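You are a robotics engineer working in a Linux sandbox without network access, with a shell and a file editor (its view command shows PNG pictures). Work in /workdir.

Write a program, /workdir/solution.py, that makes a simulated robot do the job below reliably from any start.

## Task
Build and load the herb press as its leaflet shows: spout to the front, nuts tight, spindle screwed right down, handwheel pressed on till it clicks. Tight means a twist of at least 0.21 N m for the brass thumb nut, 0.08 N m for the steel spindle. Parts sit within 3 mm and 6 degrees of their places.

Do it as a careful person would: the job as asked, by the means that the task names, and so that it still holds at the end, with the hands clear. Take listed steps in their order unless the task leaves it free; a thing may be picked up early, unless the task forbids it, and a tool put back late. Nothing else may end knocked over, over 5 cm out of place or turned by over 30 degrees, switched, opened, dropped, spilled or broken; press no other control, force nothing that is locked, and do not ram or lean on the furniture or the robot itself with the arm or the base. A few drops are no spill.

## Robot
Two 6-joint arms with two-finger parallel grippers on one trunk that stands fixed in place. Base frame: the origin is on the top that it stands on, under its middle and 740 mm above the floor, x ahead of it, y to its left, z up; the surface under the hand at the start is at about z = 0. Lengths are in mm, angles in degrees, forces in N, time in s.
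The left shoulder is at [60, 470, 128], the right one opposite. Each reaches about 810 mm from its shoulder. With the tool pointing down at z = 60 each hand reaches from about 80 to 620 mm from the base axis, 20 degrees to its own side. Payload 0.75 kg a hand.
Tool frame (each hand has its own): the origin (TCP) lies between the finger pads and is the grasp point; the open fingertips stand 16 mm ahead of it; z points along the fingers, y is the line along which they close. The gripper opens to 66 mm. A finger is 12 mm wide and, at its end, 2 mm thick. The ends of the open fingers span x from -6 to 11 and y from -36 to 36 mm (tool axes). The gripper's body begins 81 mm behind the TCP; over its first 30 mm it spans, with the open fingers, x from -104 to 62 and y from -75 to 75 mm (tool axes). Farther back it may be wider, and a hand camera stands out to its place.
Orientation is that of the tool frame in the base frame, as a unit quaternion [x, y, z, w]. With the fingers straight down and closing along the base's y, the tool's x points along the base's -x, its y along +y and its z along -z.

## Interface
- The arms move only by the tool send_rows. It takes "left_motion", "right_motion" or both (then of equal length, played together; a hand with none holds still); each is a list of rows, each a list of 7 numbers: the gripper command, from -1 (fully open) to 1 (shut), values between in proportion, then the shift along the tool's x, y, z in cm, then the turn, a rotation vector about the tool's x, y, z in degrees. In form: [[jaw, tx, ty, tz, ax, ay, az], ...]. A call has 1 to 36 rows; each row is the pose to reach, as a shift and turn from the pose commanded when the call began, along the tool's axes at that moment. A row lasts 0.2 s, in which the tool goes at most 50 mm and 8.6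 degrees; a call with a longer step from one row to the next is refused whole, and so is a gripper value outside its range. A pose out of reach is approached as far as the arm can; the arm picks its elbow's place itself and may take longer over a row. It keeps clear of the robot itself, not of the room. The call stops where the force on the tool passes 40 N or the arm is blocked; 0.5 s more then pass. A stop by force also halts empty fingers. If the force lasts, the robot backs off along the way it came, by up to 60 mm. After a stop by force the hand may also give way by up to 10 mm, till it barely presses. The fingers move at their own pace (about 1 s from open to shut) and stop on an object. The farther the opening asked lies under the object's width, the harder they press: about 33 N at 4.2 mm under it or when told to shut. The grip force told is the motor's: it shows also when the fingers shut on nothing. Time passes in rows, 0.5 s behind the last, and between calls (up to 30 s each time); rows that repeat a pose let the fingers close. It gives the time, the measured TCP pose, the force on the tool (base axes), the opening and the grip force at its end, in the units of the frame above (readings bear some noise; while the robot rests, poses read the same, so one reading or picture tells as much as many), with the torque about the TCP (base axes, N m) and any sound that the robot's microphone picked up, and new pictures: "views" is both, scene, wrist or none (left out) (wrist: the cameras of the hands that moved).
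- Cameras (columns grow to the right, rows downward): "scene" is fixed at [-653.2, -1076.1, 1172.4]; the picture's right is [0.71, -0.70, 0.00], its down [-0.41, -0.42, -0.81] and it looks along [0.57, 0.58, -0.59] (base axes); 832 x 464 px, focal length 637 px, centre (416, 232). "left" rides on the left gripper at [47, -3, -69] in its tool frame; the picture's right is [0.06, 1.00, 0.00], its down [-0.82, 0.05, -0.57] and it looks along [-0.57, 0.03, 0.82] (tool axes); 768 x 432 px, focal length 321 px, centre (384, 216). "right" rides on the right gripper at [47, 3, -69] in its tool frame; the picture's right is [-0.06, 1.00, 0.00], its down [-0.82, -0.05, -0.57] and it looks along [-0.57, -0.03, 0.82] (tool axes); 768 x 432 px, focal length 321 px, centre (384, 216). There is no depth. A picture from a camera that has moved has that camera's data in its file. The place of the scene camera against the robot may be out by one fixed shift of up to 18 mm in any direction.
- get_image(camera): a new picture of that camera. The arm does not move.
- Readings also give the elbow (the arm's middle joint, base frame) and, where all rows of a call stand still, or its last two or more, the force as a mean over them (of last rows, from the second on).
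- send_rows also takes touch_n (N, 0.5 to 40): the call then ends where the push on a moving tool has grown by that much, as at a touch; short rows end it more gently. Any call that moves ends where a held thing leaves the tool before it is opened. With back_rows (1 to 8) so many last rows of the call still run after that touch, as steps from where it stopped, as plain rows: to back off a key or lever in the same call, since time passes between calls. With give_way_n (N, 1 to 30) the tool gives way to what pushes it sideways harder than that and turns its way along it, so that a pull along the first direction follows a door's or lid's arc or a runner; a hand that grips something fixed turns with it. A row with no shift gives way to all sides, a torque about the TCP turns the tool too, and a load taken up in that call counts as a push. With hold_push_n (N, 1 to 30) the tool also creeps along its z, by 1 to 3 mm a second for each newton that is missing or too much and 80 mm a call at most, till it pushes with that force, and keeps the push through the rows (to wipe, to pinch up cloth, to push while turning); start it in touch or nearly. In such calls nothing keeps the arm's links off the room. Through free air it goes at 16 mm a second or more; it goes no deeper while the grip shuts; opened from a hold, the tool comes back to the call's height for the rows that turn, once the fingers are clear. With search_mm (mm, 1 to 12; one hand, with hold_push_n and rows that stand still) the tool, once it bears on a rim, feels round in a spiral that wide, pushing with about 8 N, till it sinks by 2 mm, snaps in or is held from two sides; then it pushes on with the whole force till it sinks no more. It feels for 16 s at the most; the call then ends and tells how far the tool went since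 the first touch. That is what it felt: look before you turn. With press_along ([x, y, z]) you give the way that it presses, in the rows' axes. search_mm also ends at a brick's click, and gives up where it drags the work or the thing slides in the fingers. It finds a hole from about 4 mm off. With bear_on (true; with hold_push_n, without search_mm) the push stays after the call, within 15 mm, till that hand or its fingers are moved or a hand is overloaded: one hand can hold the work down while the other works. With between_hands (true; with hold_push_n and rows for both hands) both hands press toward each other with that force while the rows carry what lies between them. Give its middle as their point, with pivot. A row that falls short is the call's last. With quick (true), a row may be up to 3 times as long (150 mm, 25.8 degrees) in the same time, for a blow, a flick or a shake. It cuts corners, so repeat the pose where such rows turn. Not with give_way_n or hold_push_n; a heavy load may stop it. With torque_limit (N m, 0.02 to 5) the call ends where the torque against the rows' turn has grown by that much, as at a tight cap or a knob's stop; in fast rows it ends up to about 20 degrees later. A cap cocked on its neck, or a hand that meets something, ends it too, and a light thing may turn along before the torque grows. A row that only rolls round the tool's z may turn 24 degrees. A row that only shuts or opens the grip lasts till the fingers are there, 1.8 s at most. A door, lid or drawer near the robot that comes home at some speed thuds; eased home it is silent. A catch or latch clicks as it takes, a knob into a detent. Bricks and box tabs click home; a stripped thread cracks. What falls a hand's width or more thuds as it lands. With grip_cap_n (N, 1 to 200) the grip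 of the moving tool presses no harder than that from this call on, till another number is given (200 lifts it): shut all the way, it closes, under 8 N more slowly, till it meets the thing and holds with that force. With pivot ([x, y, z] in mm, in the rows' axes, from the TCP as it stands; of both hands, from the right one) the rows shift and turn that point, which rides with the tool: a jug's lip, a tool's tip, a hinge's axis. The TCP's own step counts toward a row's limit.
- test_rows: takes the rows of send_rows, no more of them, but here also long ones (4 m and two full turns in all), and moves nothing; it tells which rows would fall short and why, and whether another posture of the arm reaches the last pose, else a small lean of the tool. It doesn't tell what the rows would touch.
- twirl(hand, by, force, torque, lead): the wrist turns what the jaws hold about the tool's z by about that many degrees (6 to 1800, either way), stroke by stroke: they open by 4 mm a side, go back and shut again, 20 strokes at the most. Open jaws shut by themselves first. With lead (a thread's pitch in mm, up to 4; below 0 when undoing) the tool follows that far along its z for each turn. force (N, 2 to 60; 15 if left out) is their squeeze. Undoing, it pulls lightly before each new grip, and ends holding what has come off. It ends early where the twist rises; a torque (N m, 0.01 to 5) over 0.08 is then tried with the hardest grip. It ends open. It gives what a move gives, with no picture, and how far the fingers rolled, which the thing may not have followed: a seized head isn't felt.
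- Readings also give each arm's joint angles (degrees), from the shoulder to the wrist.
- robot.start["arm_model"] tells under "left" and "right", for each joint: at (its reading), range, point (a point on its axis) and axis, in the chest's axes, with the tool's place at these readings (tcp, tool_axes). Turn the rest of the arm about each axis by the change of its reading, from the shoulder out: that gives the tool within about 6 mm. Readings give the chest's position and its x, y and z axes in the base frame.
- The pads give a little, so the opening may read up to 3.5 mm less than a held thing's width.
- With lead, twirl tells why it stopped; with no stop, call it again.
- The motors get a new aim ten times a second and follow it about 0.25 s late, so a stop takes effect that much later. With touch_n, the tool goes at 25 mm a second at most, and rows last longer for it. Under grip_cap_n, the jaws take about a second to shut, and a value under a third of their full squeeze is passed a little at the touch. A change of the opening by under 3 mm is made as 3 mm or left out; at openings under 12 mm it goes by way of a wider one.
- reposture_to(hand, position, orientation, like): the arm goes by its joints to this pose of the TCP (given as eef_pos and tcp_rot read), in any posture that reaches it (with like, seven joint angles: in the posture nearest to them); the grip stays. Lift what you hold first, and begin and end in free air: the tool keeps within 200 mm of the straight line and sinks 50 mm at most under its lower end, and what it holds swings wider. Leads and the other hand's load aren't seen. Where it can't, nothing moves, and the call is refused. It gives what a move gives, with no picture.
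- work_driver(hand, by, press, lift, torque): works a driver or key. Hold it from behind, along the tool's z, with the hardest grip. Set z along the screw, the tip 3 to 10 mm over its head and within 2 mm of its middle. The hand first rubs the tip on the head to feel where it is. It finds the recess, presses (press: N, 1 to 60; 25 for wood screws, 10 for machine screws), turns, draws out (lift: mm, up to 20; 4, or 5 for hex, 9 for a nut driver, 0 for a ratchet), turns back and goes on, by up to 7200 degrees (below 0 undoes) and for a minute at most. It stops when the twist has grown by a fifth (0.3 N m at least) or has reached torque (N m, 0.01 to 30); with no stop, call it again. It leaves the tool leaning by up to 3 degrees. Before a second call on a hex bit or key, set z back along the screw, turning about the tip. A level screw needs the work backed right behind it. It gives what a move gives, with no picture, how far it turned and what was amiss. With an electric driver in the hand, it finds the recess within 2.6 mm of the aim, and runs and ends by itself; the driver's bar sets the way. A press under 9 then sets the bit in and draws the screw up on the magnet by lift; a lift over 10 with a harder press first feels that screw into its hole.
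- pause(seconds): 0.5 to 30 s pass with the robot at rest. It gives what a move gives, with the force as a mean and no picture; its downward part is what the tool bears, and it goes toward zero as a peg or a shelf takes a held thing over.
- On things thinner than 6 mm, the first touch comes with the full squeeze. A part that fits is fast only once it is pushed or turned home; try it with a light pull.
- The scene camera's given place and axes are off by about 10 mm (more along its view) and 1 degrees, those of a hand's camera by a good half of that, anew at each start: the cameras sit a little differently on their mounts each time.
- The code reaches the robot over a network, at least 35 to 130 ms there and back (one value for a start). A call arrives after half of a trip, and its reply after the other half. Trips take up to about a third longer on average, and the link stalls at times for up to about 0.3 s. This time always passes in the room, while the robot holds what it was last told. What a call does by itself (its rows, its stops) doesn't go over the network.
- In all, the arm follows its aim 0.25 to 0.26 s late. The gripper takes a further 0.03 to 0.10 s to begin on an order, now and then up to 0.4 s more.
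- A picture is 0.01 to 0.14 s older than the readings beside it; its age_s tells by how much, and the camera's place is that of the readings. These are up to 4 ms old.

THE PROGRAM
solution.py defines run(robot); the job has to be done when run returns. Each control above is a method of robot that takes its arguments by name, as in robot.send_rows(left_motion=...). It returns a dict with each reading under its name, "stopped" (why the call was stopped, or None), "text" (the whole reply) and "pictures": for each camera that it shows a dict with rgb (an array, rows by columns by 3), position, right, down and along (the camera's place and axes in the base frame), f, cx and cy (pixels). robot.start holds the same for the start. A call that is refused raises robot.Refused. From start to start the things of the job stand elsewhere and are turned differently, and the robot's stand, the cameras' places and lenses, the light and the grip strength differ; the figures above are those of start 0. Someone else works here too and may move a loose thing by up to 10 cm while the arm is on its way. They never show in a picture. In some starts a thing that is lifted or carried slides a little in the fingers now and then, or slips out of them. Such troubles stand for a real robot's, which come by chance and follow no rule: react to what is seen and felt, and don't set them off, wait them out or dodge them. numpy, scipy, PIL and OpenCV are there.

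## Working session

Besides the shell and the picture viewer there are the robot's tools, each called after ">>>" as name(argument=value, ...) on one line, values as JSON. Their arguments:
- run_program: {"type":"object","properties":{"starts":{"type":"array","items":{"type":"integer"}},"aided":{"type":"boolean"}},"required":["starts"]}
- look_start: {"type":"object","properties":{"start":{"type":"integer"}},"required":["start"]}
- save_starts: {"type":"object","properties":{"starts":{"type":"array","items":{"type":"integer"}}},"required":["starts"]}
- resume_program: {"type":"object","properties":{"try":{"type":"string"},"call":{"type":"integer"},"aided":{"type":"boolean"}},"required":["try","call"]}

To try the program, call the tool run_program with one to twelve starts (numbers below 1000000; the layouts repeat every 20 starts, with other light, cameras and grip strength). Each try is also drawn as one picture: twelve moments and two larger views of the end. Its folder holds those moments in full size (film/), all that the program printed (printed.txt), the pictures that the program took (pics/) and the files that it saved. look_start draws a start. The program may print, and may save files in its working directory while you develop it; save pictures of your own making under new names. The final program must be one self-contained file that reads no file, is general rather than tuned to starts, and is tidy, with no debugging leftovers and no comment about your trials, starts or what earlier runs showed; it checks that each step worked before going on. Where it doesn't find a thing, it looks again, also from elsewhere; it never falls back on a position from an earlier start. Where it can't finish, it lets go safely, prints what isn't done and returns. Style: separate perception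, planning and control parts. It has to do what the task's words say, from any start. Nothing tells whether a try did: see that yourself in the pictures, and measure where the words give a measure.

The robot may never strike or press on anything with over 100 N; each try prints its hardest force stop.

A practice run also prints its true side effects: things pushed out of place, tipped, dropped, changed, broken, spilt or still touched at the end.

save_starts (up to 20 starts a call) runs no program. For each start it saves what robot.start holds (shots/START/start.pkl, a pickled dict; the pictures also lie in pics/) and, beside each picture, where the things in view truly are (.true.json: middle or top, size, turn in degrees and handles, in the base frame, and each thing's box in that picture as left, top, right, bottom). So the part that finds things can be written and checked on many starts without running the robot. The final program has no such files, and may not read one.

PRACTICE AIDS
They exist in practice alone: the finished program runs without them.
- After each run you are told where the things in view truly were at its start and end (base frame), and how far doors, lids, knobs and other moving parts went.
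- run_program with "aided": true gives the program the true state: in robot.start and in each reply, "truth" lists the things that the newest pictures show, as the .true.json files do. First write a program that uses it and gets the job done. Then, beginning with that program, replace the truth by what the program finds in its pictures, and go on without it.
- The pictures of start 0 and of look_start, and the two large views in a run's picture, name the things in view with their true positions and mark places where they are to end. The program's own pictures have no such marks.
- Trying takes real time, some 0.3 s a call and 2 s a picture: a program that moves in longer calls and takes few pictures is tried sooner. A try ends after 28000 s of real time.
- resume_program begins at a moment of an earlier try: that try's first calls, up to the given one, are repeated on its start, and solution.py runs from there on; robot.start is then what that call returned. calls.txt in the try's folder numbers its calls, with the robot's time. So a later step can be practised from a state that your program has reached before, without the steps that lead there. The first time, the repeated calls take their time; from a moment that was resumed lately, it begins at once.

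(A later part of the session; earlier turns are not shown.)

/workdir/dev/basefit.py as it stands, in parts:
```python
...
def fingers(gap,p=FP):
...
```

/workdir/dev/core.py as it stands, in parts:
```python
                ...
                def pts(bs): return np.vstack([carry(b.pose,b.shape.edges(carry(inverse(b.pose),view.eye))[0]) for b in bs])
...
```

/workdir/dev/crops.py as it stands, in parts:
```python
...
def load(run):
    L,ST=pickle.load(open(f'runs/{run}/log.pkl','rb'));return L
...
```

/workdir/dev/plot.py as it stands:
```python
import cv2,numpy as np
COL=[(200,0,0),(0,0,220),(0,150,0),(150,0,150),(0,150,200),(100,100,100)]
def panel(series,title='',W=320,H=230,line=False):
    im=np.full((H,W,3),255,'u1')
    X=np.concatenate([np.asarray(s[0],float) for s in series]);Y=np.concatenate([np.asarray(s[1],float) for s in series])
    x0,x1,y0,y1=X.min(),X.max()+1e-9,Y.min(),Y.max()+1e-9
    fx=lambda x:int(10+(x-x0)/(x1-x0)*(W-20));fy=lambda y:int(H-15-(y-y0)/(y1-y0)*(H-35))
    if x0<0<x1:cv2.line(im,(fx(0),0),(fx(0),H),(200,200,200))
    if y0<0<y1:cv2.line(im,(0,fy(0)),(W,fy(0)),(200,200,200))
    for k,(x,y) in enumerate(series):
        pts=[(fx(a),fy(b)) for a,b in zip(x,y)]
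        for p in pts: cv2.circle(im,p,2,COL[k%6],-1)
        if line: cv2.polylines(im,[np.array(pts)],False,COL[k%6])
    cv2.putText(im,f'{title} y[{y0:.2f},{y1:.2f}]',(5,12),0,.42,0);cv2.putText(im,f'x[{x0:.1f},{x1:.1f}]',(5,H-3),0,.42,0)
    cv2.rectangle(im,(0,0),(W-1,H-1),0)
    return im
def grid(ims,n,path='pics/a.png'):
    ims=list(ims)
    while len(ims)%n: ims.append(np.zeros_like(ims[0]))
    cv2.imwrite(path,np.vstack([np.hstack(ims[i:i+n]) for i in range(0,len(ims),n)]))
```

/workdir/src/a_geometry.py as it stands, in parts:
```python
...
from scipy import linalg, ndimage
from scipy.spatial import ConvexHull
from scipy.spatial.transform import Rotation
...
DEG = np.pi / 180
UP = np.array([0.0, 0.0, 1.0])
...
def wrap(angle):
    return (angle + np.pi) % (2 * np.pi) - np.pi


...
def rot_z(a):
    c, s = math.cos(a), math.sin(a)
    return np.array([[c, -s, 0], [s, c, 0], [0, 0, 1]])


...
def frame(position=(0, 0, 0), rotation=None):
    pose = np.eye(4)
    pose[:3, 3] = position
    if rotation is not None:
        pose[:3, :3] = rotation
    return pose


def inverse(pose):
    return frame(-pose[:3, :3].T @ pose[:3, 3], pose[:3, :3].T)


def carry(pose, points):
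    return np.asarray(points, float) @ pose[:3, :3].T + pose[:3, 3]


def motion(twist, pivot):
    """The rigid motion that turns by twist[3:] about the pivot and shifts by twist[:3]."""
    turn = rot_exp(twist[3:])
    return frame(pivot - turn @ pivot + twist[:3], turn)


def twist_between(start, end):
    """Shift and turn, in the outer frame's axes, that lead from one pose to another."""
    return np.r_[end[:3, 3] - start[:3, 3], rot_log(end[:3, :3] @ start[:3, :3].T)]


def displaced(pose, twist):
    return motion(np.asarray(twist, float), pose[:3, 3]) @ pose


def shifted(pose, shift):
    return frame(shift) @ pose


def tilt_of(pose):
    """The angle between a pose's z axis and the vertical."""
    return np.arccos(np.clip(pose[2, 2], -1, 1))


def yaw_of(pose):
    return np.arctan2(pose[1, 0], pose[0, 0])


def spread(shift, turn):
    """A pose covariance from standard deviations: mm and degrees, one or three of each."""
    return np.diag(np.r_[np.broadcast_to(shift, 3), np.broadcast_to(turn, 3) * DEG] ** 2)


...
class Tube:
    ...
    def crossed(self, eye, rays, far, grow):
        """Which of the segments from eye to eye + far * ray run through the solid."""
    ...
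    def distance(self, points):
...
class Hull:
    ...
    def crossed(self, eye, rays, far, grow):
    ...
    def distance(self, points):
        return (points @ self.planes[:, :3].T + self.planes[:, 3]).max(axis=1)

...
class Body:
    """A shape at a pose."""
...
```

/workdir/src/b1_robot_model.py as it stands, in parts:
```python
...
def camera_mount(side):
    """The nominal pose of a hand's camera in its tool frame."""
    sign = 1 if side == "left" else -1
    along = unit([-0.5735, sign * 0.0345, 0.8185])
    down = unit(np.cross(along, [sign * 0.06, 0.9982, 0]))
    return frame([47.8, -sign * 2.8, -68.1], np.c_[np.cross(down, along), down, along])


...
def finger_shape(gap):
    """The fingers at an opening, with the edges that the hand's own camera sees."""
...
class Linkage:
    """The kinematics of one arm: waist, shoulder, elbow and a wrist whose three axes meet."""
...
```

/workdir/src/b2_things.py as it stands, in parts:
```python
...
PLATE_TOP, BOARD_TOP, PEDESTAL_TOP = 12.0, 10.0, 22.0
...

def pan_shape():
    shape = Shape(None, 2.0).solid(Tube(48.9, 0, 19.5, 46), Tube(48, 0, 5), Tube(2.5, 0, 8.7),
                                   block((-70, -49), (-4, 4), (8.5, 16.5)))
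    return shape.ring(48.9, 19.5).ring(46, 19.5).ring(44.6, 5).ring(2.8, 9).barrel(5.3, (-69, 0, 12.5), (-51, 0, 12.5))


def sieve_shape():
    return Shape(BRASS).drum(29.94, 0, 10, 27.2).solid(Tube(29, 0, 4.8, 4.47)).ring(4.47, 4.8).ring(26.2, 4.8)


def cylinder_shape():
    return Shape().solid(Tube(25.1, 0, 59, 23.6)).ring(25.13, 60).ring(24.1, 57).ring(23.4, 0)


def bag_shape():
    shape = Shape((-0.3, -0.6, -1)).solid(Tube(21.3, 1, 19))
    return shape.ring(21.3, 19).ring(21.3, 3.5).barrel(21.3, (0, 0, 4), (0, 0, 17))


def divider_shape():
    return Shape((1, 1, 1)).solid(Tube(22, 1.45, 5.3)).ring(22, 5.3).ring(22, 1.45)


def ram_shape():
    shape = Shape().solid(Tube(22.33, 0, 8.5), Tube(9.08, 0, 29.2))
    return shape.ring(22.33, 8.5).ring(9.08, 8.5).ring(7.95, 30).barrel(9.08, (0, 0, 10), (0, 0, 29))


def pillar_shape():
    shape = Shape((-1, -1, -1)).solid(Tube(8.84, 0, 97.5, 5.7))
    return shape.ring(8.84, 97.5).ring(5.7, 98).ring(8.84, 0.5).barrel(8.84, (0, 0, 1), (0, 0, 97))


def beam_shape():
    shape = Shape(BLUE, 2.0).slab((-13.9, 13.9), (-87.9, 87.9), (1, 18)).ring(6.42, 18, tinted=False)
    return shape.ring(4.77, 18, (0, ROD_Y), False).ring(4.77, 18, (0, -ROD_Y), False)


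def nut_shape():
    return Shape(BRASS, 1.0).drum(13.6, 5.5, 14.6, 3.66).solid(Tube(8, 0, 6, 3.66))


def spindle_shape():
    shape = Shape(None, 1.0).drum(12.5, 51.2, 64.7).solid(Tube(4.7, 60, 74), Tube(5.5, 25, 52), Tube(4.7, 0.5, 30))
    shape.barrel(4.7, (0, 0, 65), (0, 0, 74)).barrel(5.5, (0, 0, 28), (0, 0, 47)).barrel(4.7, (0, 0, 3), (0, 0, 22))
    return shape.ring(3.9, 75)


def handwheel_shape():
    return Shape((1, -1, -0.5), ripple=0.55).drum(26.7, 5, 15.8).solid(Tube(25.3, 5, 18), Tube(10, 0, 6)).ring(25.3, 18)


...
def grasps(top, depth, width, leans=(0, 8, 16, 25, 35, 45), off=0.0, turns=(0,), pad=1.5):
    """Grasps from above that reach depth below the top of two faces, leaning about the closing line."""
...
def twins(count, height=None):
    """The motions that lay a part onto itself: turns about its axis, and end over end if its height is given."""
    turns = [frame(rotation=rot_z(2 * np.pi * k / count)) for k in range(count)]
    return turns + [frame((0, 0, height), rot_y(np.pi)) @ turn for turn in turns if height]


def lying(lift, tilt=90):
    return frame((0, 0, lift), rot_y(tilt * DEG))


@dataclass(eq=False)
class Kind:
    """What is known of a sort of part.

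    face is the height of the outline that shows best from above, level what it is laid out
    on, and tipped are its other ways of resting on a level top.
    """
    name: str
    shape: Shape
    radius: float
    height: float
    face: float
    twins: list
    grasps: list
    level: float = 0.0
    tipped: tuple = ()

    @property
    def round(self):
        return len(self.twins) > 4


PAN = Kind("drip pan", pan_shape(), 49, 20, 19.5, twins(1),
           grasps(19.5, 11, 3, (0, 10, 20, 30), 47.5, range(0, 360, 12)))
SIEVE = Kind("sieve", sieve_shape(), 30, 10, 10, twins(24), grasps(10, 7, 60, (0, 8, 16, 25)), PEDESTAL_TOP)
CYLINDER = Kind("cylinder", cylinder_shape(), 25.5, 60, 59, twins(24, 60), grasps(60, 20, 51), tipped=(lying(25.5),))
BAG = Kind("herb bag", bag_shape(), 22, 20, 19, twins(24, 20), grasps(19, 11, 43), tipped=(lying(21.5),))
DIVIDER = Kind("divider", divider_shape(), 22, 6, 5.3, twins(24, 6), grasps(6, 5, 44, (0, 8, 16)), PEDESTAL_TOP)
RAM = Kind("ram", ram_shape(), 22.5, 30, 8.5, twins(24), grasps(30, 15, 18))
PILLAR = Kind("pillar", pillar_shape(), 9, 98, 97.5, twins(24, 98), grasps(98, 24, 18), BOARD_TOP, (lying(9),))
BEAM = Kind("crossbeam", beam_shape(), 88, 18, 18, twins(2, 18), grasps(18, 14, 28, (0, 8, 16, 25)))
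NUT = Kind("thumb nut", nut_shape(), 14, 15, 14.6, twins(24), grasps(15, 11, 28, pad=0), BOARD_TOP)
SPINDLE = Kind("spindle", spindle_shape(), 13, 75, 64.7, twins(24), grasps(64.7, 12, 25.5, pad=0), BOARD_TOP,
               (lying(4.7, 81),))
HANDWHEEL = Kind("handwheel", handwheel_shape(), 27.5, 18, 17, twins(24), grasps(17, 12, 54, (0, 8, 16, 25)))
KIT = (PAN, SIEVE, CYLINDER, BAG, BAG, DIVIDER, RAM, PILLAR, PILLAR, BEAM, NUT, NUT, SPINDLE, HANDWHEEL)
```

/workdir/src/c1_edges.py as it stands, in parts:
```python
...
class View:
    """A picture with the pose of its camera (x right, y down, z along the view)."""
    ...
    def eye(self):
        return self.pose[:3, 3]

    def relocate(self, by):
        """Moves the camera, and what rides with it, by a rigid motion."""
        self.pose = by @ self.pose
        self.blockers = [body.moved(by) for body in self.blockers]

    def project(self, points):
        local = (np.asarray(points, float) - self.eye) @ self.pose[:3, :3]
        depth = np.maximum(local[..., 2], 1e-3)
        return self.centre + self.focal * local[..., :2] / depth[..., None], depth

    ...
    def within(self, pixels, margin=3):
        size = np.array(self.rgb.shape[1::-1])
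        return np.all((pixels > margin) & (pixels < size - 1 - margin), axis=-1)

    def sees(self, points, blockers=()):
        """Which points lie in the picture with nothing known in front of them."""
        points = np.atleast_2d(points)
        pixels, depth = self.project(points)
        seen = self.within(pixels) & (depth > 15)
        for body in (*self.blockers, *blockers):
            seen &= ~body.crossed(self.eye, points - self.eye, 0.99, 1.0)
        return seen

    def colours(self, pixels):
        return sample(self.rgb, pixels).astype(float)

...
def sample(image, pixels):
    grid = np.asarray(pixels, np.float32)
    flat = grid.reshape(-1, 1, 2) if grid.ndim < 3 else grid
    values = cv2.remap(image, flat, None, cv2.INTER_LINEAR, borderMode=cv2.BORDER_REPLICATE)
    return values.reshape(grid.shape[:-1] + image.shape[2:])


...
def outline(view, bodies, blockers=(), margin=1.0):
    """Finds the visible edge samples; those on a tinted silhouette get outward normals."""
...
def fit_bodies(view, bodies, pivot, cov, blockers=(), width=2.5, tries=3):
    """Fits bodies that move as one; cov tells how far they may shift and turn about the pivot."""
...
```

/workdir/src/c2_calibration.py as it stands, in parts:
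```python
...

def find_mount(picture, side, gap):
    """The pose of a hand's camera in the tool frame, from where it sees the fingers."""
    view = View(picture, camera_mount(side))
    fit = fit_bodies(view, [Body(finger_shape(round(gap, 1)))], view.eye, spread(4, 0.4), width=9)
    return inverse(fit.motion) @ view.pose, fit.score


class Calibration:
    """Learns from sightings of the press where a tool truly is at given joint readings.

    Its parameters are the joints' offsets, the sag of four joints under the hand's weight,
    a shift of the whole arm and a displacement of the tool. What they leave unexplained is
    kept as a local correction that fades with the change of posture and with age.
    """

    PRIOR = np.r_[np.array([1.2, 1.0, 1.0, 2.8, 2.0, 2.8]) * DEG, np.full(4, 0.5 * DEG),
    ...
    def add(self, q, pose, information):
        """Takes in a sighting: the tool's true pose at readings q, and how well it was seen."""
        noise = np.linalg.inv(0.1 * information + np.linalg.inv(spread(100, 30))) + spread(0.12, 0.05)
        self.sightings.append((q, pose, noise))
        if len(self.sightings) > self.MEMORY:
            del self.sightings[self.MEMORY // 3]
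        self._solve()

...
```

View /workdir/pics/a.png

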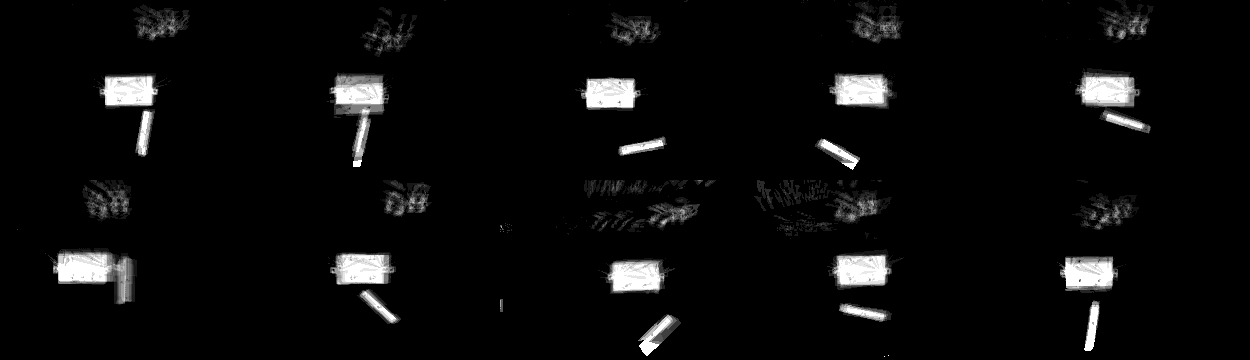

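```bash
cd /workdir && python3 - <<'E'
s=open('src/c2_calibration.py').read()
old=s[s.index('def find_mount'):s.index('class Calibration')]
s=s.replace(old,'')
s=s.rstrip('\n')+'''


class Camera:
    """A hand's camera: how it sits on the hand, where that hand is, and how it shows the table's wood."""

    def __init__(self, side, linkage):
        self.side, self.mount = side, camera_mount(side)
        self.calibration = Calibration(linkage)
        self.wood = np.zeros(3)

    def learn_mount(self, shots):
        """Finds the camera's place on the hand from where it sees the fingers."""
        nominal, twists = camera_mount(self.side), []
        for shot in shots:
            view = View(shot.picture, nominal)
            fit = fit_bodies(view, [Body(finger_shape(round(shot.gap, 1)))], view.eye, spread(4, 0.4), width=9)
            twists.append((fit.score, twist_between(nominal, inverse(fit.motion) @ nominal)))
        best = max(score for score, _ in twists)
        self.mount = displaced(nominal, np.median([twist for score, twist in twists if score >= 0.9 * best], axis=0))


class Shot(View):
    """A picture from a hand's camera, placed by the joint readings that go with it."""

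    def __init__(self, picture, camera, q, gap):
        super().__init__(picture, None)
        self.picture, self.camera, self.q, self.gap = picture, camera, q, gap
        self.update()

    def update(self):
        """Places the shot anew by what the calibration has learnt."""
        self.tool = self.camera.calibration.pose(self.q)
        self.pose = self.tool @ self.camera.mount
        self.blockers = [Body(finger_shape(round(self.gap)), self.tool)]

    def doubt(self, point):
        """The covariance, about a point, of the scene's pose as this shot places it."""
        lever = np.eye(6)
        lever[:3, 3:] = np.cross(point - self.tool[:3, 3], np.eye(3))
        return lever @ self.camera.calibration.doubt(self.q) @ lever.T

    def tones(self, points):
        """Redness, blueness and brightness at these points, as logarithms against the table's wood."""
        red, green, blue = np.moveaxis(np.log(self.colours(self.project(points)[0]) + 6), -1, 0)
        return np.stack([red - green, blue - green, green], axis=-1) - self.camera.wood
'''
open('src/c2_calibration.py','w').write(s)
s=open('src/c1_edges.py').read()
a=s.index('    def relocate');b=s.index('    def project')
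s=s[:a]+s[b:]
s=s.replace('''        points = np.atleast_2d(points)
        pixels, depth = self.project(points)
        seen = self.within(pixels) & (depth > 15)
        for body in (*self.blockers, *blockers):
            seen &= ~body.crossed(self.eye, points - self.eye, 0.99, 1.0)
        return seen
''','''        pixels, depth = self.project(points)
        seen = self.within(pixels) & (depth > 15)
        for body in (*self.blockers, *blockers):
            seen[seen] = ~body.crossed(self.eye, points[seen] - self.eye, 0.99, 1.0)
        return seen
''')
open('src/c1_edges.py','w').write(s)
E
python3 - <<'E'
import numpy as np
d=np.array([1.,2,3]);w=np.array([.1,.5,-.3]);print(np.cross(d,np.eye(3))@w,np.cross(w,d))
E
cat > /workdir/src/c3_finding.py <<'E'
# ======================================================================================
# Perception: finding the press, the parts and the bare table
# ======================================================================================

TABLE_LOW, TABLE_HIGH = np.array([0.0, -600.0]), np.array([760.0, 600.0])


def level_grid(low, high, step, z):
    xs, ys = (np.arange(a, b, step) for a, b in zip(low, high))
    return np.stack(np.broadcast_arrays(xs[:, None], ys[None, :], float(z)), axis=-1)


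def learn_wood(camera, shots):
    """Takes the commonest colour on the table's plane as that of its wood."""
    camera.wood = np.zeros(3)
    points = level_grid((100, -400), (500, 400), 10, 0).reshape(-1, 3)
    tones = np.vstack([shot.tones(points[shot.sees(points)]) for shot in shots])
    for _ in range(3):
        camera.wood = np.median(tones, axis=0)
        tones = tones[np.linalg.norm((tones - camera.wood) * [1, 1, 0.3], axis=1) < 0.2]


def blue_plate(shots):
    """The rough pose of the base, from where the shots show most blue; None if there is too little."""
    points = level_grid(TABLE_LOW, TABLE_HIGH, 4, PLATE_TOP)
    blue, count = np.zeros((2, *points.shape[:2]), np.float32)
    for shot in shots:
        seen, tones = shot.sees(points), shot.tones(points)
        blue += seen & (tones[..., 1] - tones[..., 0] > 0.8)
        count += seen
    plate, found = np.pad(np.ones((29, 47), np.float32), ((14, 14), (5, 5))) / (29 * 47), []
    for yaw in range(-40, 41, 5):
        share = cv2.filter2D(blue / np.maximum(count, 1), -1, ndimage.rotate(plate, yaw, reshape=False, order=1))
        cell = np.unravel_index(share.argmax(), share.shape)
        found.append((share[cell] - 0.002 * abs(yaw), frame(points[cell] * [1, 1, 0], rot_z(yaw * DEG))))
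    share, pose = max(found, key=lambda item: item[0])
    return pose if share > 0.6 else None


def base_bodies(pose):
    return [Body(shape, pose) for shape in BASE_SHAPES]


def sight_base(shot, base, blockers=()):
    """Teaches a hand where it is from the base in its picture; tells whether the base was seen."""
    calibration, tcp = shot.camera.calibration, shot.tool[:3, 3]
    width = 9 if len(calibration.sightings) < 3 else 4
    fit = fit_bodies(shot, base_bodies(base), tcp, 2 * shot.doubt(tcp), blockers, width, tries=4)
    if fit.score < 0.38 or fit.count < 70:
        return False
    calibration.add(shot.q, inverse(fit.motion) @ shot.tool, fit.information)
    shot.update()
    return True


def calibrate(camera, shots, rough, base):
    """Calibrates a hand from its shots of the base, which it has seen at about the rough pose."""
    shots = sorted(shots, key=lambda shot: -len(outline(shot, base_bodies(rough))))
    fits = [fit_bodies(shot, base_bodies(rough), rough[:3, 3], spread(9, 3), width=9, tries=4) for shot in shots[:3]]
    fit, first = max(zip(fits, shots), key=lambda pair: pair[0].score * pair[0].count ** 0.25)
    if fit.score < 0.38:
        return False
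    camera.calibration.add(first.q, base @ inverse(fit.motion @ rough) @ first.tool, np.linalg.inv(spread(0.4, 0.15)))
    for shot in shots:
        shot.update()
        sight_base(shot, base)
    del camera.calibration.sightings[0]
    return len(camera.calibration.sightings) >= 2
E
cd /workdir && sed -i 's/^def pan_shape():/BASE_SHAPES = base_shapes()\n\n\ndef pan_shape():/' src/b2_things.py
cat > dev/surv.py <<'E'
from core import *
import time
KN={k.name.split()[-1]:k for k in KIT}
def truthpose(t):
    n=t['name'].split()[-1];c=np.array(t['centre'],float);y=t['yaw']*DEG
    if t['tilt']>20: return None
    c[2]=t['foot_top_z'][0];R=rot_z(y+(np.pi/2 if n in('pan','crossbeam') else 0))
    if n=='pan': c+=R[:,0]*10.5
    return frame(c,R)
def loadsurvey(s,run='009',verbose=False):
    L,T,S=pickle.load(open(f'runs/{run}_start{s}/log.pkl','rb'))[:3]
    cams={h:Camera(h,Linkage((60,470*sg,128))) for h,sg in(('left',1),('right',-1))}
    shots={h:[Shot(l['pic'],cams[h],l['q'],l['gap']) for l in L if l['h']==h] for h in cams};rough={}
    for h,c in cams.items():
        c.learn_mount(shots[h][:5]);[x.update() for x in shots[h]];learn_wood(c,shots[h]);rough[h]=blue_plate(shots[h])
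    m=(rough['left']+rough['right'])/2;B=frame((350,round(m[1,3]/50)*50,0))
    for h,c in cams.items():
        ok=calibrate(c,shots[h],rough[h],B);[x.update() for x in shots[h]]
        if verbose:print(s,h,ok,rough[h][:2,3],round(yaw_of(rough[h])/DEG),B[1,3],len(c.calibration.sightings),c.wood,c.calibration.values[:6]/DEG,c.calibration.values[10:13])
    return shots['left']+shots['right'],T,B
STARTS=(1,2,3,6,10,13,14,15,16,17)
if __name__=='__main__':
  st={};E=[]
  for s in STARTS:
    shots,T,B=loadsurvey(s,verbose=True)
    for t in T:
        n=t['name'].split()[-1];P=truthpose(t)
        if n not in KN or P is None: continue
        k=KN[n]
        for v in shots:
            c=carry(P,(0,0,k.face))
            if np.linalg.norm(c-v.eye)>450: continue
            f=fit_bodies(v,[Body(k.shape,P)],c,spread((3,3,.5),(.2,.2,1)))
            if f.count<25 or not v.sees(c[None])[0]: continue
            Q=f.motion@P;r={'crossbeam':10,'pillar':7.3,'nut':9,'spindle':9,'ram':17}.get(n,.65*k.radius)
            a=np.arange(24)*15*DEG;pts=carry(Q,np.c_[r*np.cos(a),r*np.sin(a),0*a+k.face]);pts=pts[v.sees(pts)]
            if len(pts)>10: st.setdefault(n,[]).append((*np.median(v.tones(pts),0),f.score,*(Q-P)[:2,3]))
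  for n,a in st.items():
    a=np.array(a);print(n,len(a),*[np.percentile(a[:,i],[3,50,97]) for i in range(4)],'err',np.percentile(np.hypot(a[:,4],a[:,5]),[50,90]))
E
timeout 550 python3 dev/surv.py
```

```text
[ 2.1 -0.6 -0.3] [ 2.1 -0.6 -0.3]Traceback (most recent call last):
  File "/workdir/dev/surv.py", line 25, in <module>
    shots,T,B=loadsurvey(s,verbose=True)
              ~~~~~~~~~~^^^^^^^^^^^^^^^^
  File "/workdir/dev/surv.py", line 18, in loadsurvey
    ok=calibrate(c,shots[h],rough[h],B);[x.update() for x in shots[h]]
                                         ~~~~~~~~^^
  File "/workdir/src/c2_calibration.py", line 136, in update
    self.tool = self.camera.calibration.pose(self.q)
                ~~~~~~~~~~~~~~~~~~~~~~~~~~~~^^^^^^^^
  File "/workdir/src/c2_calibration.py", line 58, in pose
    return displaced(self._modelled(q), self._correction(q))
                                        ~~~~~~~~~~~~~~~~^^^
  File "/workdir/src/c2_calibration.py", line 55, in _correction
    return self._local_link(q, 0) @ self._weights if self.sightings else np.zeros(6)
           ~~~~~~~~~~~~~~~~^^^^^^
  File "/workdir/src/c2_calibration.py", line 52, in _local_link
    return (self._local_root(q) @ np.vstack(self._local).T) * np.repeat(near, 6)
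           ~~~~~~~~~~~~~~~~~~~~~~~~~~~~~~~~~~~~~~~~~~~~~~~~~^~~~~~~~~~~~~~~~~~~~
ValueError: operands could not be broadcast together with shapes (6,54) (48,) 
```

```bash
cd /workdir && python3 - <<'E'
s=open('src/c3_finding.py').read()
s=s.replace("np.linalg.inv(spread(0.4, 0.15)))","np.linalg.inv(spread(0.5, 0.2)))")
s=s.replace("""    del camera.calibration.sightings[0]
    return len(camera.calibration.sightings) >= 2""","""    return len(camera.calibration.sightings) > 2""")
open('src/c3_finding.py','w').write(s)
E
time timeout 570 python3 dev/surv.py
```

```text
1 left True [352. -20.] 0 0.0 9 [ 0.13 -0.23  4.99] [-0.05 -0.46  0.48  0.34  2.23  1.42] [9.48 0.68 0.03]
1 right True [356. -16.] 0 0.0 8 [ 0.14 -0.25  5.18] [-0.34 -0.21  0.6   1.33 -2.3  -0.32] [-4.9  -1.65 -0.37]
2 left True [360.  60.] 0 50.0 9 [ 0.17 -0.25  5.08] [ 0.74 -0.42  0.18 -2.38 -0.91 -0.11] [-2.19  2.54 -0.09]
2 right True [320.  60.] 0 50.0 7 [ 0.24 -0.31  5.02] [ 1.15 -0.23  0.55 -3.76 -0.63  4.22] [ 0.51  3.49 -0.29]
3 left True [340.  60.] 0 50.0 8 [ 0.13 -0.31  5.1 ] [-0.31  0.06  0.05  0.86 -1.86 -2.54] [-7.   -0.22 -0.15]
3 right True [344.  56.] 0 50.0 7 [ 0.11 -0.28  5.04] [ 0.26  0.02  0.37 -0.46 -0.23  1.28] [ 1.1  -0.91 -0.25]
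6 left True [360.  60.] 0 50.0 9 [ 0.13 -0.24  5.14] [ 0.51 -0.15  0.07 -1.7  -0.41  2.52] [-1.61  1.57 -0.32]
6 right True [352.  44.] 0 50.0 9 [ 0.13 -0.22  5.12] [ 0.42 -0.11  0.15 -1.38 -1.04 -3.09] [-3.3   0.54 -0.2 ]
10 left True [364.  80.] 0 50.0 9 [ 0.09 -0.28  5.3 ] [ 0.93  0.12 -0.41 -3.33 -2.64 -0.94] [-11.09   3.61  -0.28]
10 right True [348.  60.] 0 50.0 8 [ 0.08 -0.23  5.32] [ 0.04 -0.28  0.49 -0.13  0.58 -0.16] [ 4.64 -0.14 -0.19]
13 left True [360. 172.] 0 150.0 8 [ 0.11 -0.24  5.18] [ 0.64  0.03  0.18 -2.5  -2.    0.03] [-7.94  2.57 -0.36]
13 right True [372. 128.] 0 150.0 8 [ 0.12 -0.26  5.14] [-1.18 -0.44  0.27  4.3   0.52 -0.31] [ 3.24 -1.88 -0.25]
14 left True [360.  60.] 0 50.0 8 [ 0.13 -0.25  5.25] [ 0.51 -0.4   0.27 -1.94 -0.35  1.32] [-0.01  2.29 -0.25]
14 right True [364.  36.] 0 50.0 9 [ 0.13 -0.26  5.16] [-0.6  -0.42  0.54  2.17 -1.14 -2.58] [-0.75 -1.94 -0.39]
15 left True [336. -52.] 0 -50.0 8 [ 0.02 -0.2   5.19] [-1.22  0.15  0.22  3.84 -1.2   0.99] [-3.13 -3.21 -0.16]
15 right True [328. -44.] 0 -50.0 8 [ 0.12 -0.25  5.19] [ 1.17  0.11  0.25 -3.68 -1.06  3.13] [-3.55  3.33 -0.21]
16 left True [356.  48.] 0 50.0 8 [ 0.08 -0.19  4.92] [-0.   -0.16  0.13  0.25  0.68  5.44] [ 2.46  0.34 -0.12]
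16 right True [356.  52.] 0 50.0 9 [ 0.17 -0.25  5.15] [-0.21 -0.26  0.43  0.64  0.33 -1.16] [ 2.7  -0.69 -0.29]
17 left True [352. 140.] 0 150.0 8 [ 0.16 -0.29  5.21] [-0.28  0.03  0.23  0.42  1.15  0.52] [ 4.16  0.22 -0.21]
17 right True [332. 136.] 0 150.0 6 [ 0.16 -0.29  5.21] [ 0.34 -0.1  -0.17 -1.12 -0.17  2.45] [-0.61  3.17  0.11]
pan 52 [-0.16 -0.14 -0.13] [0.18 0.21 0.26] [-0.09  0.03  0.41] [0.51 0.63 0.7 ] err [1.48 2.08]
sieve 34 [0.1  0.11 0.13] [-0.84 -0.8  -0.75] [-0.58 -0.4  -0.14] [0.54 0.65 0.78] err [0.87 1.29]
cylinder 68 [-0.03 -0.01  0.03] [-0.04  0.    0.04] [-1.02 -0.69 -0.52] [0.47 0.59 0.67] err [1.04 1.72]
bag 117 [0.2  0.21 0.22] [-0.37 -0.34 -0.3 ] [-0.89 -0.73 -0.64] [0.54 0.61 0.7 ] err [0.87 1.78]
divider 50 [-0.14 -0.12 -0.09] [0.19 0.2  0.27] [0.21 0.32 0.39] [0.67 0.81 0.91] err [1.22 1.9 ]
pillar 88 [-0.15 -0.12 -0.04] [0.06 0.19 0.23] [-1.14 -0.97 -0.76] [0.64 0.78 0.83] err [0.89 1.64]
crossbeam 54 [-0.6  -0.53 -0.47] [0.61 0.64 0.67] [-0.53 -0.36 -0.28] [0.56 0.71 0.78] err [0.59 1.24]
nut 74 [0.09 0.11 0.13] [-0.92 -0.89 -0.86] [-0.53 -0.32 -0.16] [0.5  0.59 0.69] err [1.05 1.63]
spindle 44 [-0.15 -0.14 -0.13] [0.16 0.18 0.2 ] [-0.34 -0.18 -0.03] [0.4  0.51 0.63] err [1.67 2.29]
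handwheel 41 [0.76 0.89 1.  ] [0.11 0.15 0.19] [-1.   -0.9  -0.72] [0.56 0.61 0.65] err [0.97 1.81]
ram 53 [-0.14 -0.14 -0.13] [0.16 0.19 0.25] [-0.24 -0.08  0.3 ] [0.48 0.57 0.71] err [1.38 2.08]
real	1m1.381s
user	1m5.402s
sys	0m0.635s
```

```bash
cd /workdir && python3 - <<'E'
s=open('src/b2_things.py').read()
a=s.index('@dataclass(eq=False)\nclass Kind')
s=s[:a]+'''@dataclass(eq=False)
class Kind:
    """What is known of a sort of part.

    face is the height of the surface that shows best from above and tone the range of its
    colour; level is what the part is laid out on, and tipped are its other ways of resting.
    """
    name: str
    shape: Shape
    radius: float
    height: float
    face: float
    tone: tuple
    twins: list
    grasps: list
    level: float = 0.0
    tipped: tuple = ()

    @property
    def round(self):
        return len(self.twins) > 4


# Ranges of redness, blueness and brightness, as logarithms against the table's wood.
WOOD = (-0.04, 0.04), (-0.06, 0.06), (-0.4, 0.4)
SHADED_WOOD = (-0.05, 0.04), (-0.07, 0.07), (-1.3, -0.45)
STEEL = (-0.2, -0.1), (0.12, 0.32), (-0.55, 0.6)
WHITE = (-0.2, -0.07), (0.14, 0.34), (0.1, 0.7)
BLACK = (-0.2, 0.0), (0.0, 0.32), (-2.5, -0.7)
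YELLOW = (0.0, 0.2), (-1.15, -0.6), (-0.9, 0.5)
BROWN = (0.14, 0.27), (-0.45, -0.26), (-1.2, -0.45)
DEEP_BLUE = (-0.75, -0.38), (0.48, 0.8), (-0.9, 0.2)
RED = (0.6, 1.2), (0.03, 0.28), (-1.4, -0.2)

PAN = Kind("drip pan", pan_shape(), 49, 20, 14, STEEL, twins(1),
           grasps(19.5, 11, 3, (0, 10, 20, 30), 47.5, range(0, 360, 12)))
SIEVE = Kind("sieve", sieve_shape(), 30, 10, 8, YELLOW, twins(24), grasps(10, 7, 60, (0, 8, 16, 25)), PEDESTAL_TOP)
CYLINDER = Kind("cylinder", cylinder_shape(), 25.5, 60, 59, SHADED_WOOD, twins(24, 60), grasps(60, 20, 51),
                tipped=(lying(25.5),))
BAG = Kind("herb bag", bag_shape(), 22, 20, 19, BROWN, twins(24, 20), grasps(19, 11, 43), tipped=(lying(21.5),))
DIVIDER = Kind("divider", divider_shape(), 22, 6, 5.3, WHITE, twins(24, 6), grasps(6, 5, 44, (0, 8, 16)), PEDESTAL_TOP)
RAM = Kind("ram", ram_shape(), 22.5, 30, 8.5, STEEL, twins(24), grasps(30, 15, 18))
PILLAR = Kind("pillar", pillar_shape(), 9, 98, 95, BLACK, twins(24, 98), grasps(98, 24, 18), BOARD_TOP, (lying(9),))
BEAM = Kind("crossbeam", beam_shape(), 88, 18, 17, DEEP_BLUE, twins(2, 18), grasps(18, 14, 28, (0, 8, 16, 25)))
NUT = Kind("thumb nut", nut_shape(), 14, 15, 14, YELLOW, twins(24), grasps(15, 11, 28, pad=0), BOARD_TOP)
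SPINDLE = Kind("spindle", spindle_shape(), 13, 75, 64.7, STEEL, twins(24), grasps(64.7, 12, 25.5, pad=0), BOARD_TOP,
               (lying(4.7, 81),))
HANDWHEEL = Kind("handwheel", handwheel_shape(), 27.5, 18, 16, RED, twins(24), grasps(17, 12, 54, (0, 8, 16, 25)))
KIT = (PAN, BEAM, CYLINDER, SIEVE, HANDWHEEL, BAG, BAG, DIVIDER, RAM, PILLAR, PILLAR, NUT, NUT, SPINDLE)


@dataclass(eq=False)
class Thing:
    """A part and where it is believed to be."""
    kind: Kind
    pose: np.ndarray

    @property
    def body(self):
        return Body(self.kind.shape, self.pose)

    @property
    def middle(self):
        return carry(self.pose, (0, 0, self.kind.height / 2))
'''
open('src/b2_things.py','w').write(s)
s=open('src/c3_finding.py').read()
s=s.replace('''def learn_wood(''','''def likeness(tones, ranges):
    """How well colours match these ranges, from 0 to 1."""
    low, high = np.transpose(ranges)
    excess = np.maximum(np.maximum(low - tones, tones - high), 0) / [0.045, 0.055, 0.12]
    return np.exp(-0.5 * (excess ** 2).sum(axis=-1))


def colour_map(shots, points, ranges, blockers=()):
    """The mean likeness of the colour at each point, over the shots that see the point."""
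    total, count = np.zeros((2, *points.shape[:-1]), np.float32)
    for shot in shots:
        seen = shot.sees(points, blockers)
        if seen.any():
            weight = (300 / np.linalg.norm(points[seen] - shot.eye, axis=1)) ** 2
            total[seen] += weight * likeness(shot.tones(points[seen]), ranges)
            count[seen] += weight
    return total / np.maximum(count, 1e-3)


def learn_wood(''')
a=s.index('    blue, count = np.zeros');b=s.index('    plate, found')
s=s[:a]+'    blue = colour_map(shots, points, DEEP_BLUE)\n'+s[b:]
s=s.replace('cv2.filter2D(blue / np.maximum(count, 1), -1,','cv2.filter2D(blue, -1,')
s+='''

def footprint(body, step):
    """The cells around a body's origin that it covers, seen from above."""
    reach = step * (np.abs(body.cloud[:, :2]).max() // step + 5)
    cells = level_grid((-reach, -reach), (reach + 1, reach + 1), step, 0)
    eye = 1e5 * UP
    return ndimage.binary_fill_holes(body.crossed(eye, cells.reshape(-1, 3) - eye, 2.0).reshape(cells.shape[:2]))


def proposals(shots, kind, rest, low, high, count, step=2.5):
    """Poses, resting as given, at which the shots show a patch of the kind's colour and outline."""
    upright = tilt_of(rest) < 0.1
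    points = level_grid(low, high, step, rest[2, 3] + (kind.face if upright else 4))
    colour = colour_map(shots, points, kind.tone)
    turns = [frame(rotation=rot_z(yaw * DEG)) for yaw in np.arange(0, 1 if kind.round and upright else 360, 7.5)]
    scores = []
    for turn in turns:
        inside = footprint(Body(kind.shape, turn @ rest), step)
        around = ndimage.binary_dilation(inside, iterations=4) & ~ndimage.binary_dilation(inside)
        kernel = inside / inside.sum() - 0.5 * around / around.sum()
        scores.append(cv2.filter2D(colour, -1, kernel, borderType=cv2.BORDER_CONSTANT))
    best, turn_of = np.max(scores, axis=0), np.argmax(scores, axis=0)
    peaks = np.argwhere((best == ndimage.maximum_filter(best, 9)) & (best > max(0.12, 0.45 * best.max())))
    peaks = sorted(map(tuple, peaks), key=lambda cell: -best[cell])[:count]
    return [shifted(turns[turn_of[cell]] @ rest, points[cell] * [1, 1, 0]) for cell in peaks]


def face_likeness(shot, thing, blockers=()):
    """How well the colour where the thing shows matches its kind; None if too little of it is in view."""
    cloud, upright = thing.kind.shape.cloud, tilt_of(thing.pose) < 0.3
    points = cloud[cloud[:, 2] > thing.kind.face - 10] if upright else cloud
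    points = carry(thing.pose, points * [0.85, 0.85, 1])
    points = points[shot.sees(points, blockers)]
    return likeness(shot.tones(points), thing.kind.tone).mean() if len(points) > 8 else None


def confirm(shots, kind, pose, blockers):
    """Fits a proposed pose in the shots that show it best; gives a score and the thing."""
    thing = Thing(kind, pose)
    plain = kind.round and tilt_of(pose) < 0.1
    shown = [(len(outline(shot, [thing.body], blockers)) / np.linalg.norm(thing.middle - shot.eye) ** 0.5, k)
             for k, shot in enumerate(shots) if shot.within(shot.project(thing.middle)[0], -40)]
    scores, twists = [], []
    for size, k in sorted(shown, reverse=True)[:3]:
        cov = spread((2.5, 2.5, 1.2), (0.3, 0.3, 0.1 if plain else 6)) + shots[k].doubt(thing.middle)
        fit = fit_bodies(shots[k], [thing.body], thing.middle, cov, blockers, width=4, tries=2)
        colour = face_likeness(shots[k], Thing(kind, fit.motion @ pose), blockers)
        if size > 0.5 * max(shown)[0] and fit.count > 20 and colour is not None:
            scores.append(fit.score * min(0.3 + 1.4 * colour, 1) * min(fit.seen / 0.3, 1))
            twists.append(twist_between(pose, fit.motion @ pose))
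    if not scores:
        return 0.0, thing
    twist = np.average(twists, axis=0, weights=np.power(scores, 4) + 1e-9) * [1, 1, 1, 0, 0, not plain]
    return np.mean(scores), Thing(kind, displaced(pose, twist))


def overlap(a, b):
    return min(a.distance(b.cloud).min(), b.distance(a.cloud).min()) < -1.5


def find_things(shots, kind, count, rests, known, low=TABLE_LOW, high=TABLE_HIGH):
    """The best matches of a kind that leave room for the known bodies, as (score, thing)."""
    found = []
    for rest in rests:
        for pose in proposals(shots, kind, rest, low, high, count + 4):
            if not any(body.distance(carry(pose, [(0, 0, kind.face - 2)]))[0] < 0 for body in known):
                found.append(confirm(shots, kind, pose, known))
    chosen = []
    for score, thing in sorted(found, key=lambda item: -item[0]):
        if score > 0.3 and all(np.linalg.norm(thing.middle - other.middle) > 1.6 * kind.radius for _, other in chosen):
            chosen.append((score, thing))
    return chosen[:count]


class TableMap:
    """Where the table is bare, and how high whatever else stands on it may be."""

    STEP, CLUTTER_HEIGHT, LEAFLET_SLOPE = 6.0, 85.0, 1.45

    def __init__(self, shots, known):
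        self.points = level_grid(TABLE_LOW, TABLE_HIGH, self.STEP, 0)
        bare, seen = np.zeros((2, *self.points.shape[:2]), bool)
        for shot in shots:
            visible = shot.sees(self.points, known)
            wood = ndimage.uniform_filter(likeness(shot.tones(self.points), WOOD), 2) > 0.5
            bare |= ndimage.binary_opening(wood & visible, np.ones((3, 3)))
            seen |= visible
        flat = self.points.reshape(-1, 3)
        ours = np.min([cKDTree(body.cloud[:, :2]).query(flat[:, :2])[0] for body in known], axis=0) < 16
        ours = ours.reshape(bare.shape)
        labels, _ = ndimage.label(ndimage.binary_closing(bare | ours))
        clear = labels == np.bincount(labels[labels > 0]).argmax()
        self.room = ndimage.distance_transform_edt(clear) * self.STEP
        behind = np.cumsum(clear[::-1], axis=0)[::-1] == 0
        run = np.cumsum(behind, axis=0) * self.STEP * (self.points[..., 0] > 450)
        height = np.clip(self.LEAFLET_SLOPE * np.minimum(run, self.points[..., 0] - 450), self.CLUTTER_HEIGHT, 280)
        self.height = height * ndimage.binary_opening(~clear & (seen | (run > 0)))
        self.cloud = self._outer_points()

    def _outer_points(self):
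        height = self.height[::2, ::2]
        lowest = ndimage.minimum_filter(height, 3)
        return np.array([(x, y, z) for (x, y, _), low, high in
                         zip(self.points[::2, ::2][height > 0], lowest[height > 0], height[height > 0])
                         for z in np.arange(high, low - 1e-3, -14)]).reshape(-1, 3)

    def room_at(self, point):
        """The distance from a point to the nearest place that isn't plain table."""
        cell = np.round((point[:2] - TABLE_LOW) / self.STEP).astype(int)
        return self.room[tuple(np.clip(cell, 0, np.array(self.room.shape) - 1))]
'''
open('src/c3_finding.py','w').write(s)
s=open('src/a_geometry.py').read()
s=s.replace('import ConvexHull','import ConvexHull, cKDTree')
open('src/a_geometry.py','w').write(s)
s=open('src/c1_edges.py').read()
s=s.replace('''    grid = np.asarray(pixels, np.float32)
    flat = grid.reshape(-1, 1, 2) if grid.ndim < 3 else grid
    values = cv2.remap(image, flat, None, cv2.INTER_LINEAR, borderMode=cv2.BORDER_REPLICATE)
    return values.reshape(grid.shape[:-1] + image.shape[2:])
''','''    flat = np.clip(pixels, -1, 4000).astype(np.float32).reshape(-1, 2)
    rows = np.pad(flat, ((0, 256 - len(flat) % 256), (0, 0))).reshape(-1, 256, 2)
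    values = cv2.remap(image, rows, None, cv2.INTER_LINEAR, borderMode=cv2.BORDER_REPLICATE)
    return values.reshape(-1, 3)[:len(flat)].reshape(np.shape(pixels)[:-1] + (3,))
''')
open('src/c1_edges.py','w').write(s)
E
cat > dev/det.py <<'E'
from surv import *
from collections import Counter
ims=[]
for s in map(int,sys.argv[1:]):
    shots,T,B=loadsurvey(s);known=base_bodies(B);t0=time.time();out=[];things=[]
    for k,n in Counter(KIT).items():
        rests=[frame((0,0,k.level))]+([*k.tipped] if k is SPINDLE else [])
        F=find_things(shots,k,n+1,rests,known)
        tr=[t for t in T if KN.get(t['name'].split()[-1]) is k]
        o=k.name.split()[-1]
        for i,(sc,th) in enumerate(F):
            c=th.middle-(th.pose[:3,0]*10.5 if k is PAN else 0);t=min(tr,key=lambda t:np.linalg.norm(c-t['centre']))
            o+=f' {sc:.2f}/{np.linalg.norm(c-t["centre"]):.0f}' if i<n else f' [{sc:.2f}]'
            if i<n:
                known.append(th.body);things.append(th)
                if not k.round:o+=f'y{wrap(yaw_of(th.pose)-yaw_of(truthpose(t)))/DEG:.0f}'
        out.append(o+(' MISSING' if len(F)<n else ''))
    M=TableMap(shots,known);print(s,'; '.join(out),round(time.time()-t0),len(M.cloud))
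    im=np.dstack([np.minimum(M.room*4,255),M.height*.9,M.height*.9]).astype('u1');im=cv2.resize(im,None,fx=2.5,fy=2.5,interpolation=0)
    for b in known:
        for p in b.cloud: cv2.circle(im,tuple(((p[:2]-TABLE_LOW)/6*2.5)[::-1].astype(int)),1,(255,255,255),-1)
    ims.append(im[::-1,::-1])
grid(ims,3)
E
time timeout 570 python3 dev/det.py 1 2 3 6 10 13 15 16 17
```

```text
1 pan 0.68/3y2; crossbeam 0.67/2y-0; cylinder 0.61/2; sieve 0.60/1; handwheel 0.60/3; bag 0.61/3 0.61/4; divider 0.83/3 [0.31]; ram 0.56/1; pillar 0.74/3 0.73/2; nut 0.63/1 0.60/2; spindle 0.48/3 22 5495
2 pan 0.65/3y2; crossbeam 0.75/1y180 [0.31]; cylinder 0.46/1; sieve 0.57/1; handwheel 0.57/2; bag 0.64/3 0.63/4; divider 0.80/3; ram 0.56/1; pillar 0.72/3 0.71/4; nut 0.60/1 0.56/1; spindle 0.46/2 [0.32] 23 5526
3 pan 0.66/2y5; crossbeam 0.67/2y-180 [0.30]; cylinder 0.64/1; sieve 0.65/0; handwheel 0.61/3; bag 0.61/3 0.60/5; divider 0.83/2; ram 0.51/1; pillar 0.79/2 0.79/2; nut 0.61/2 0.59/1; spindle MISSING 24 5393
6 pan 0.63/2y2; crossbeam 0.67/2y180 [0.32]; cylinder 0.33/3; sieve 0.69/1; handwheel 0.65/3; bag 0.61/3 0.58/4; divider 0.83/2 [0.31]; ram 0.65/1; pillar 0.83/1 0.81/1; nut 0.63/2 0.59/2; spindle 0.56/2 [0.30] 24 5419
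10 pan 0.57/2y-1; crossbeam 0.63/3y-180 [0.30]; cylinder MISSING; sieve 0.62/0; handwheel 0.58/4; bag 0.62/3 0.61/4; divider 0.81/3; ram 0.47/1; pillar 0.76/2 0.76/2; nut 0.56/1 0.55/1; spindle MISSING 23 5365
13 pan 0.67/2y-0; crossbeam 0.73/3y-0; cylinder 0.58/2; sieve 0.69/1; handwheel 0.60/2; bag 0.63/5 0.61/4; divider 0.81/2 [0.31]; ram 0.55/2; pillar 0.81/1 0.74/1; nut 0.61/2 0.57/1; spindle MISSING 22 5020
15 pan 0.57/3y-6; crossbeam 0.72/2y-180; cylinder 0.63/1; sieve 0.68/1; handwheel 0.59/2; bag 0.59/4 0.55/3; divider 0.86/1; ram 0.49/1; pillar 0.81/2 0.80/2; nut 0.65/1 0.63/2; spindle 0.53/2 24 5456
16 pan 0.68/3y-1; crossbeam 0.68/2y-180 [0.32]; cylinder 0.53/1; sieve 0.66/0; handwheel 0.61/3; bag 0.67/2 0.61/2; divider 0.81/2; ram 0.61/1; pillar 0.79/2 0.79/1; nut 0.66/2 0.63/2; spindle 0.53/1 [0.35] 23 5569
17 pan 0.70/1y-2; crossbeam 0.69/2y-0; cylinder 0.61/2; sieve 0.67/1; handwheel 0.59/2; bag 0.67/3 0.59/4; divider 0.83/2; ram 0.67/1; pillar 0.83/2 0.81/1; nut 0.59/2 0.58/2; spindle 0.56/2 22 5388
real	3m57.989s
user	5m58.853s
sys	0m1.276s
```

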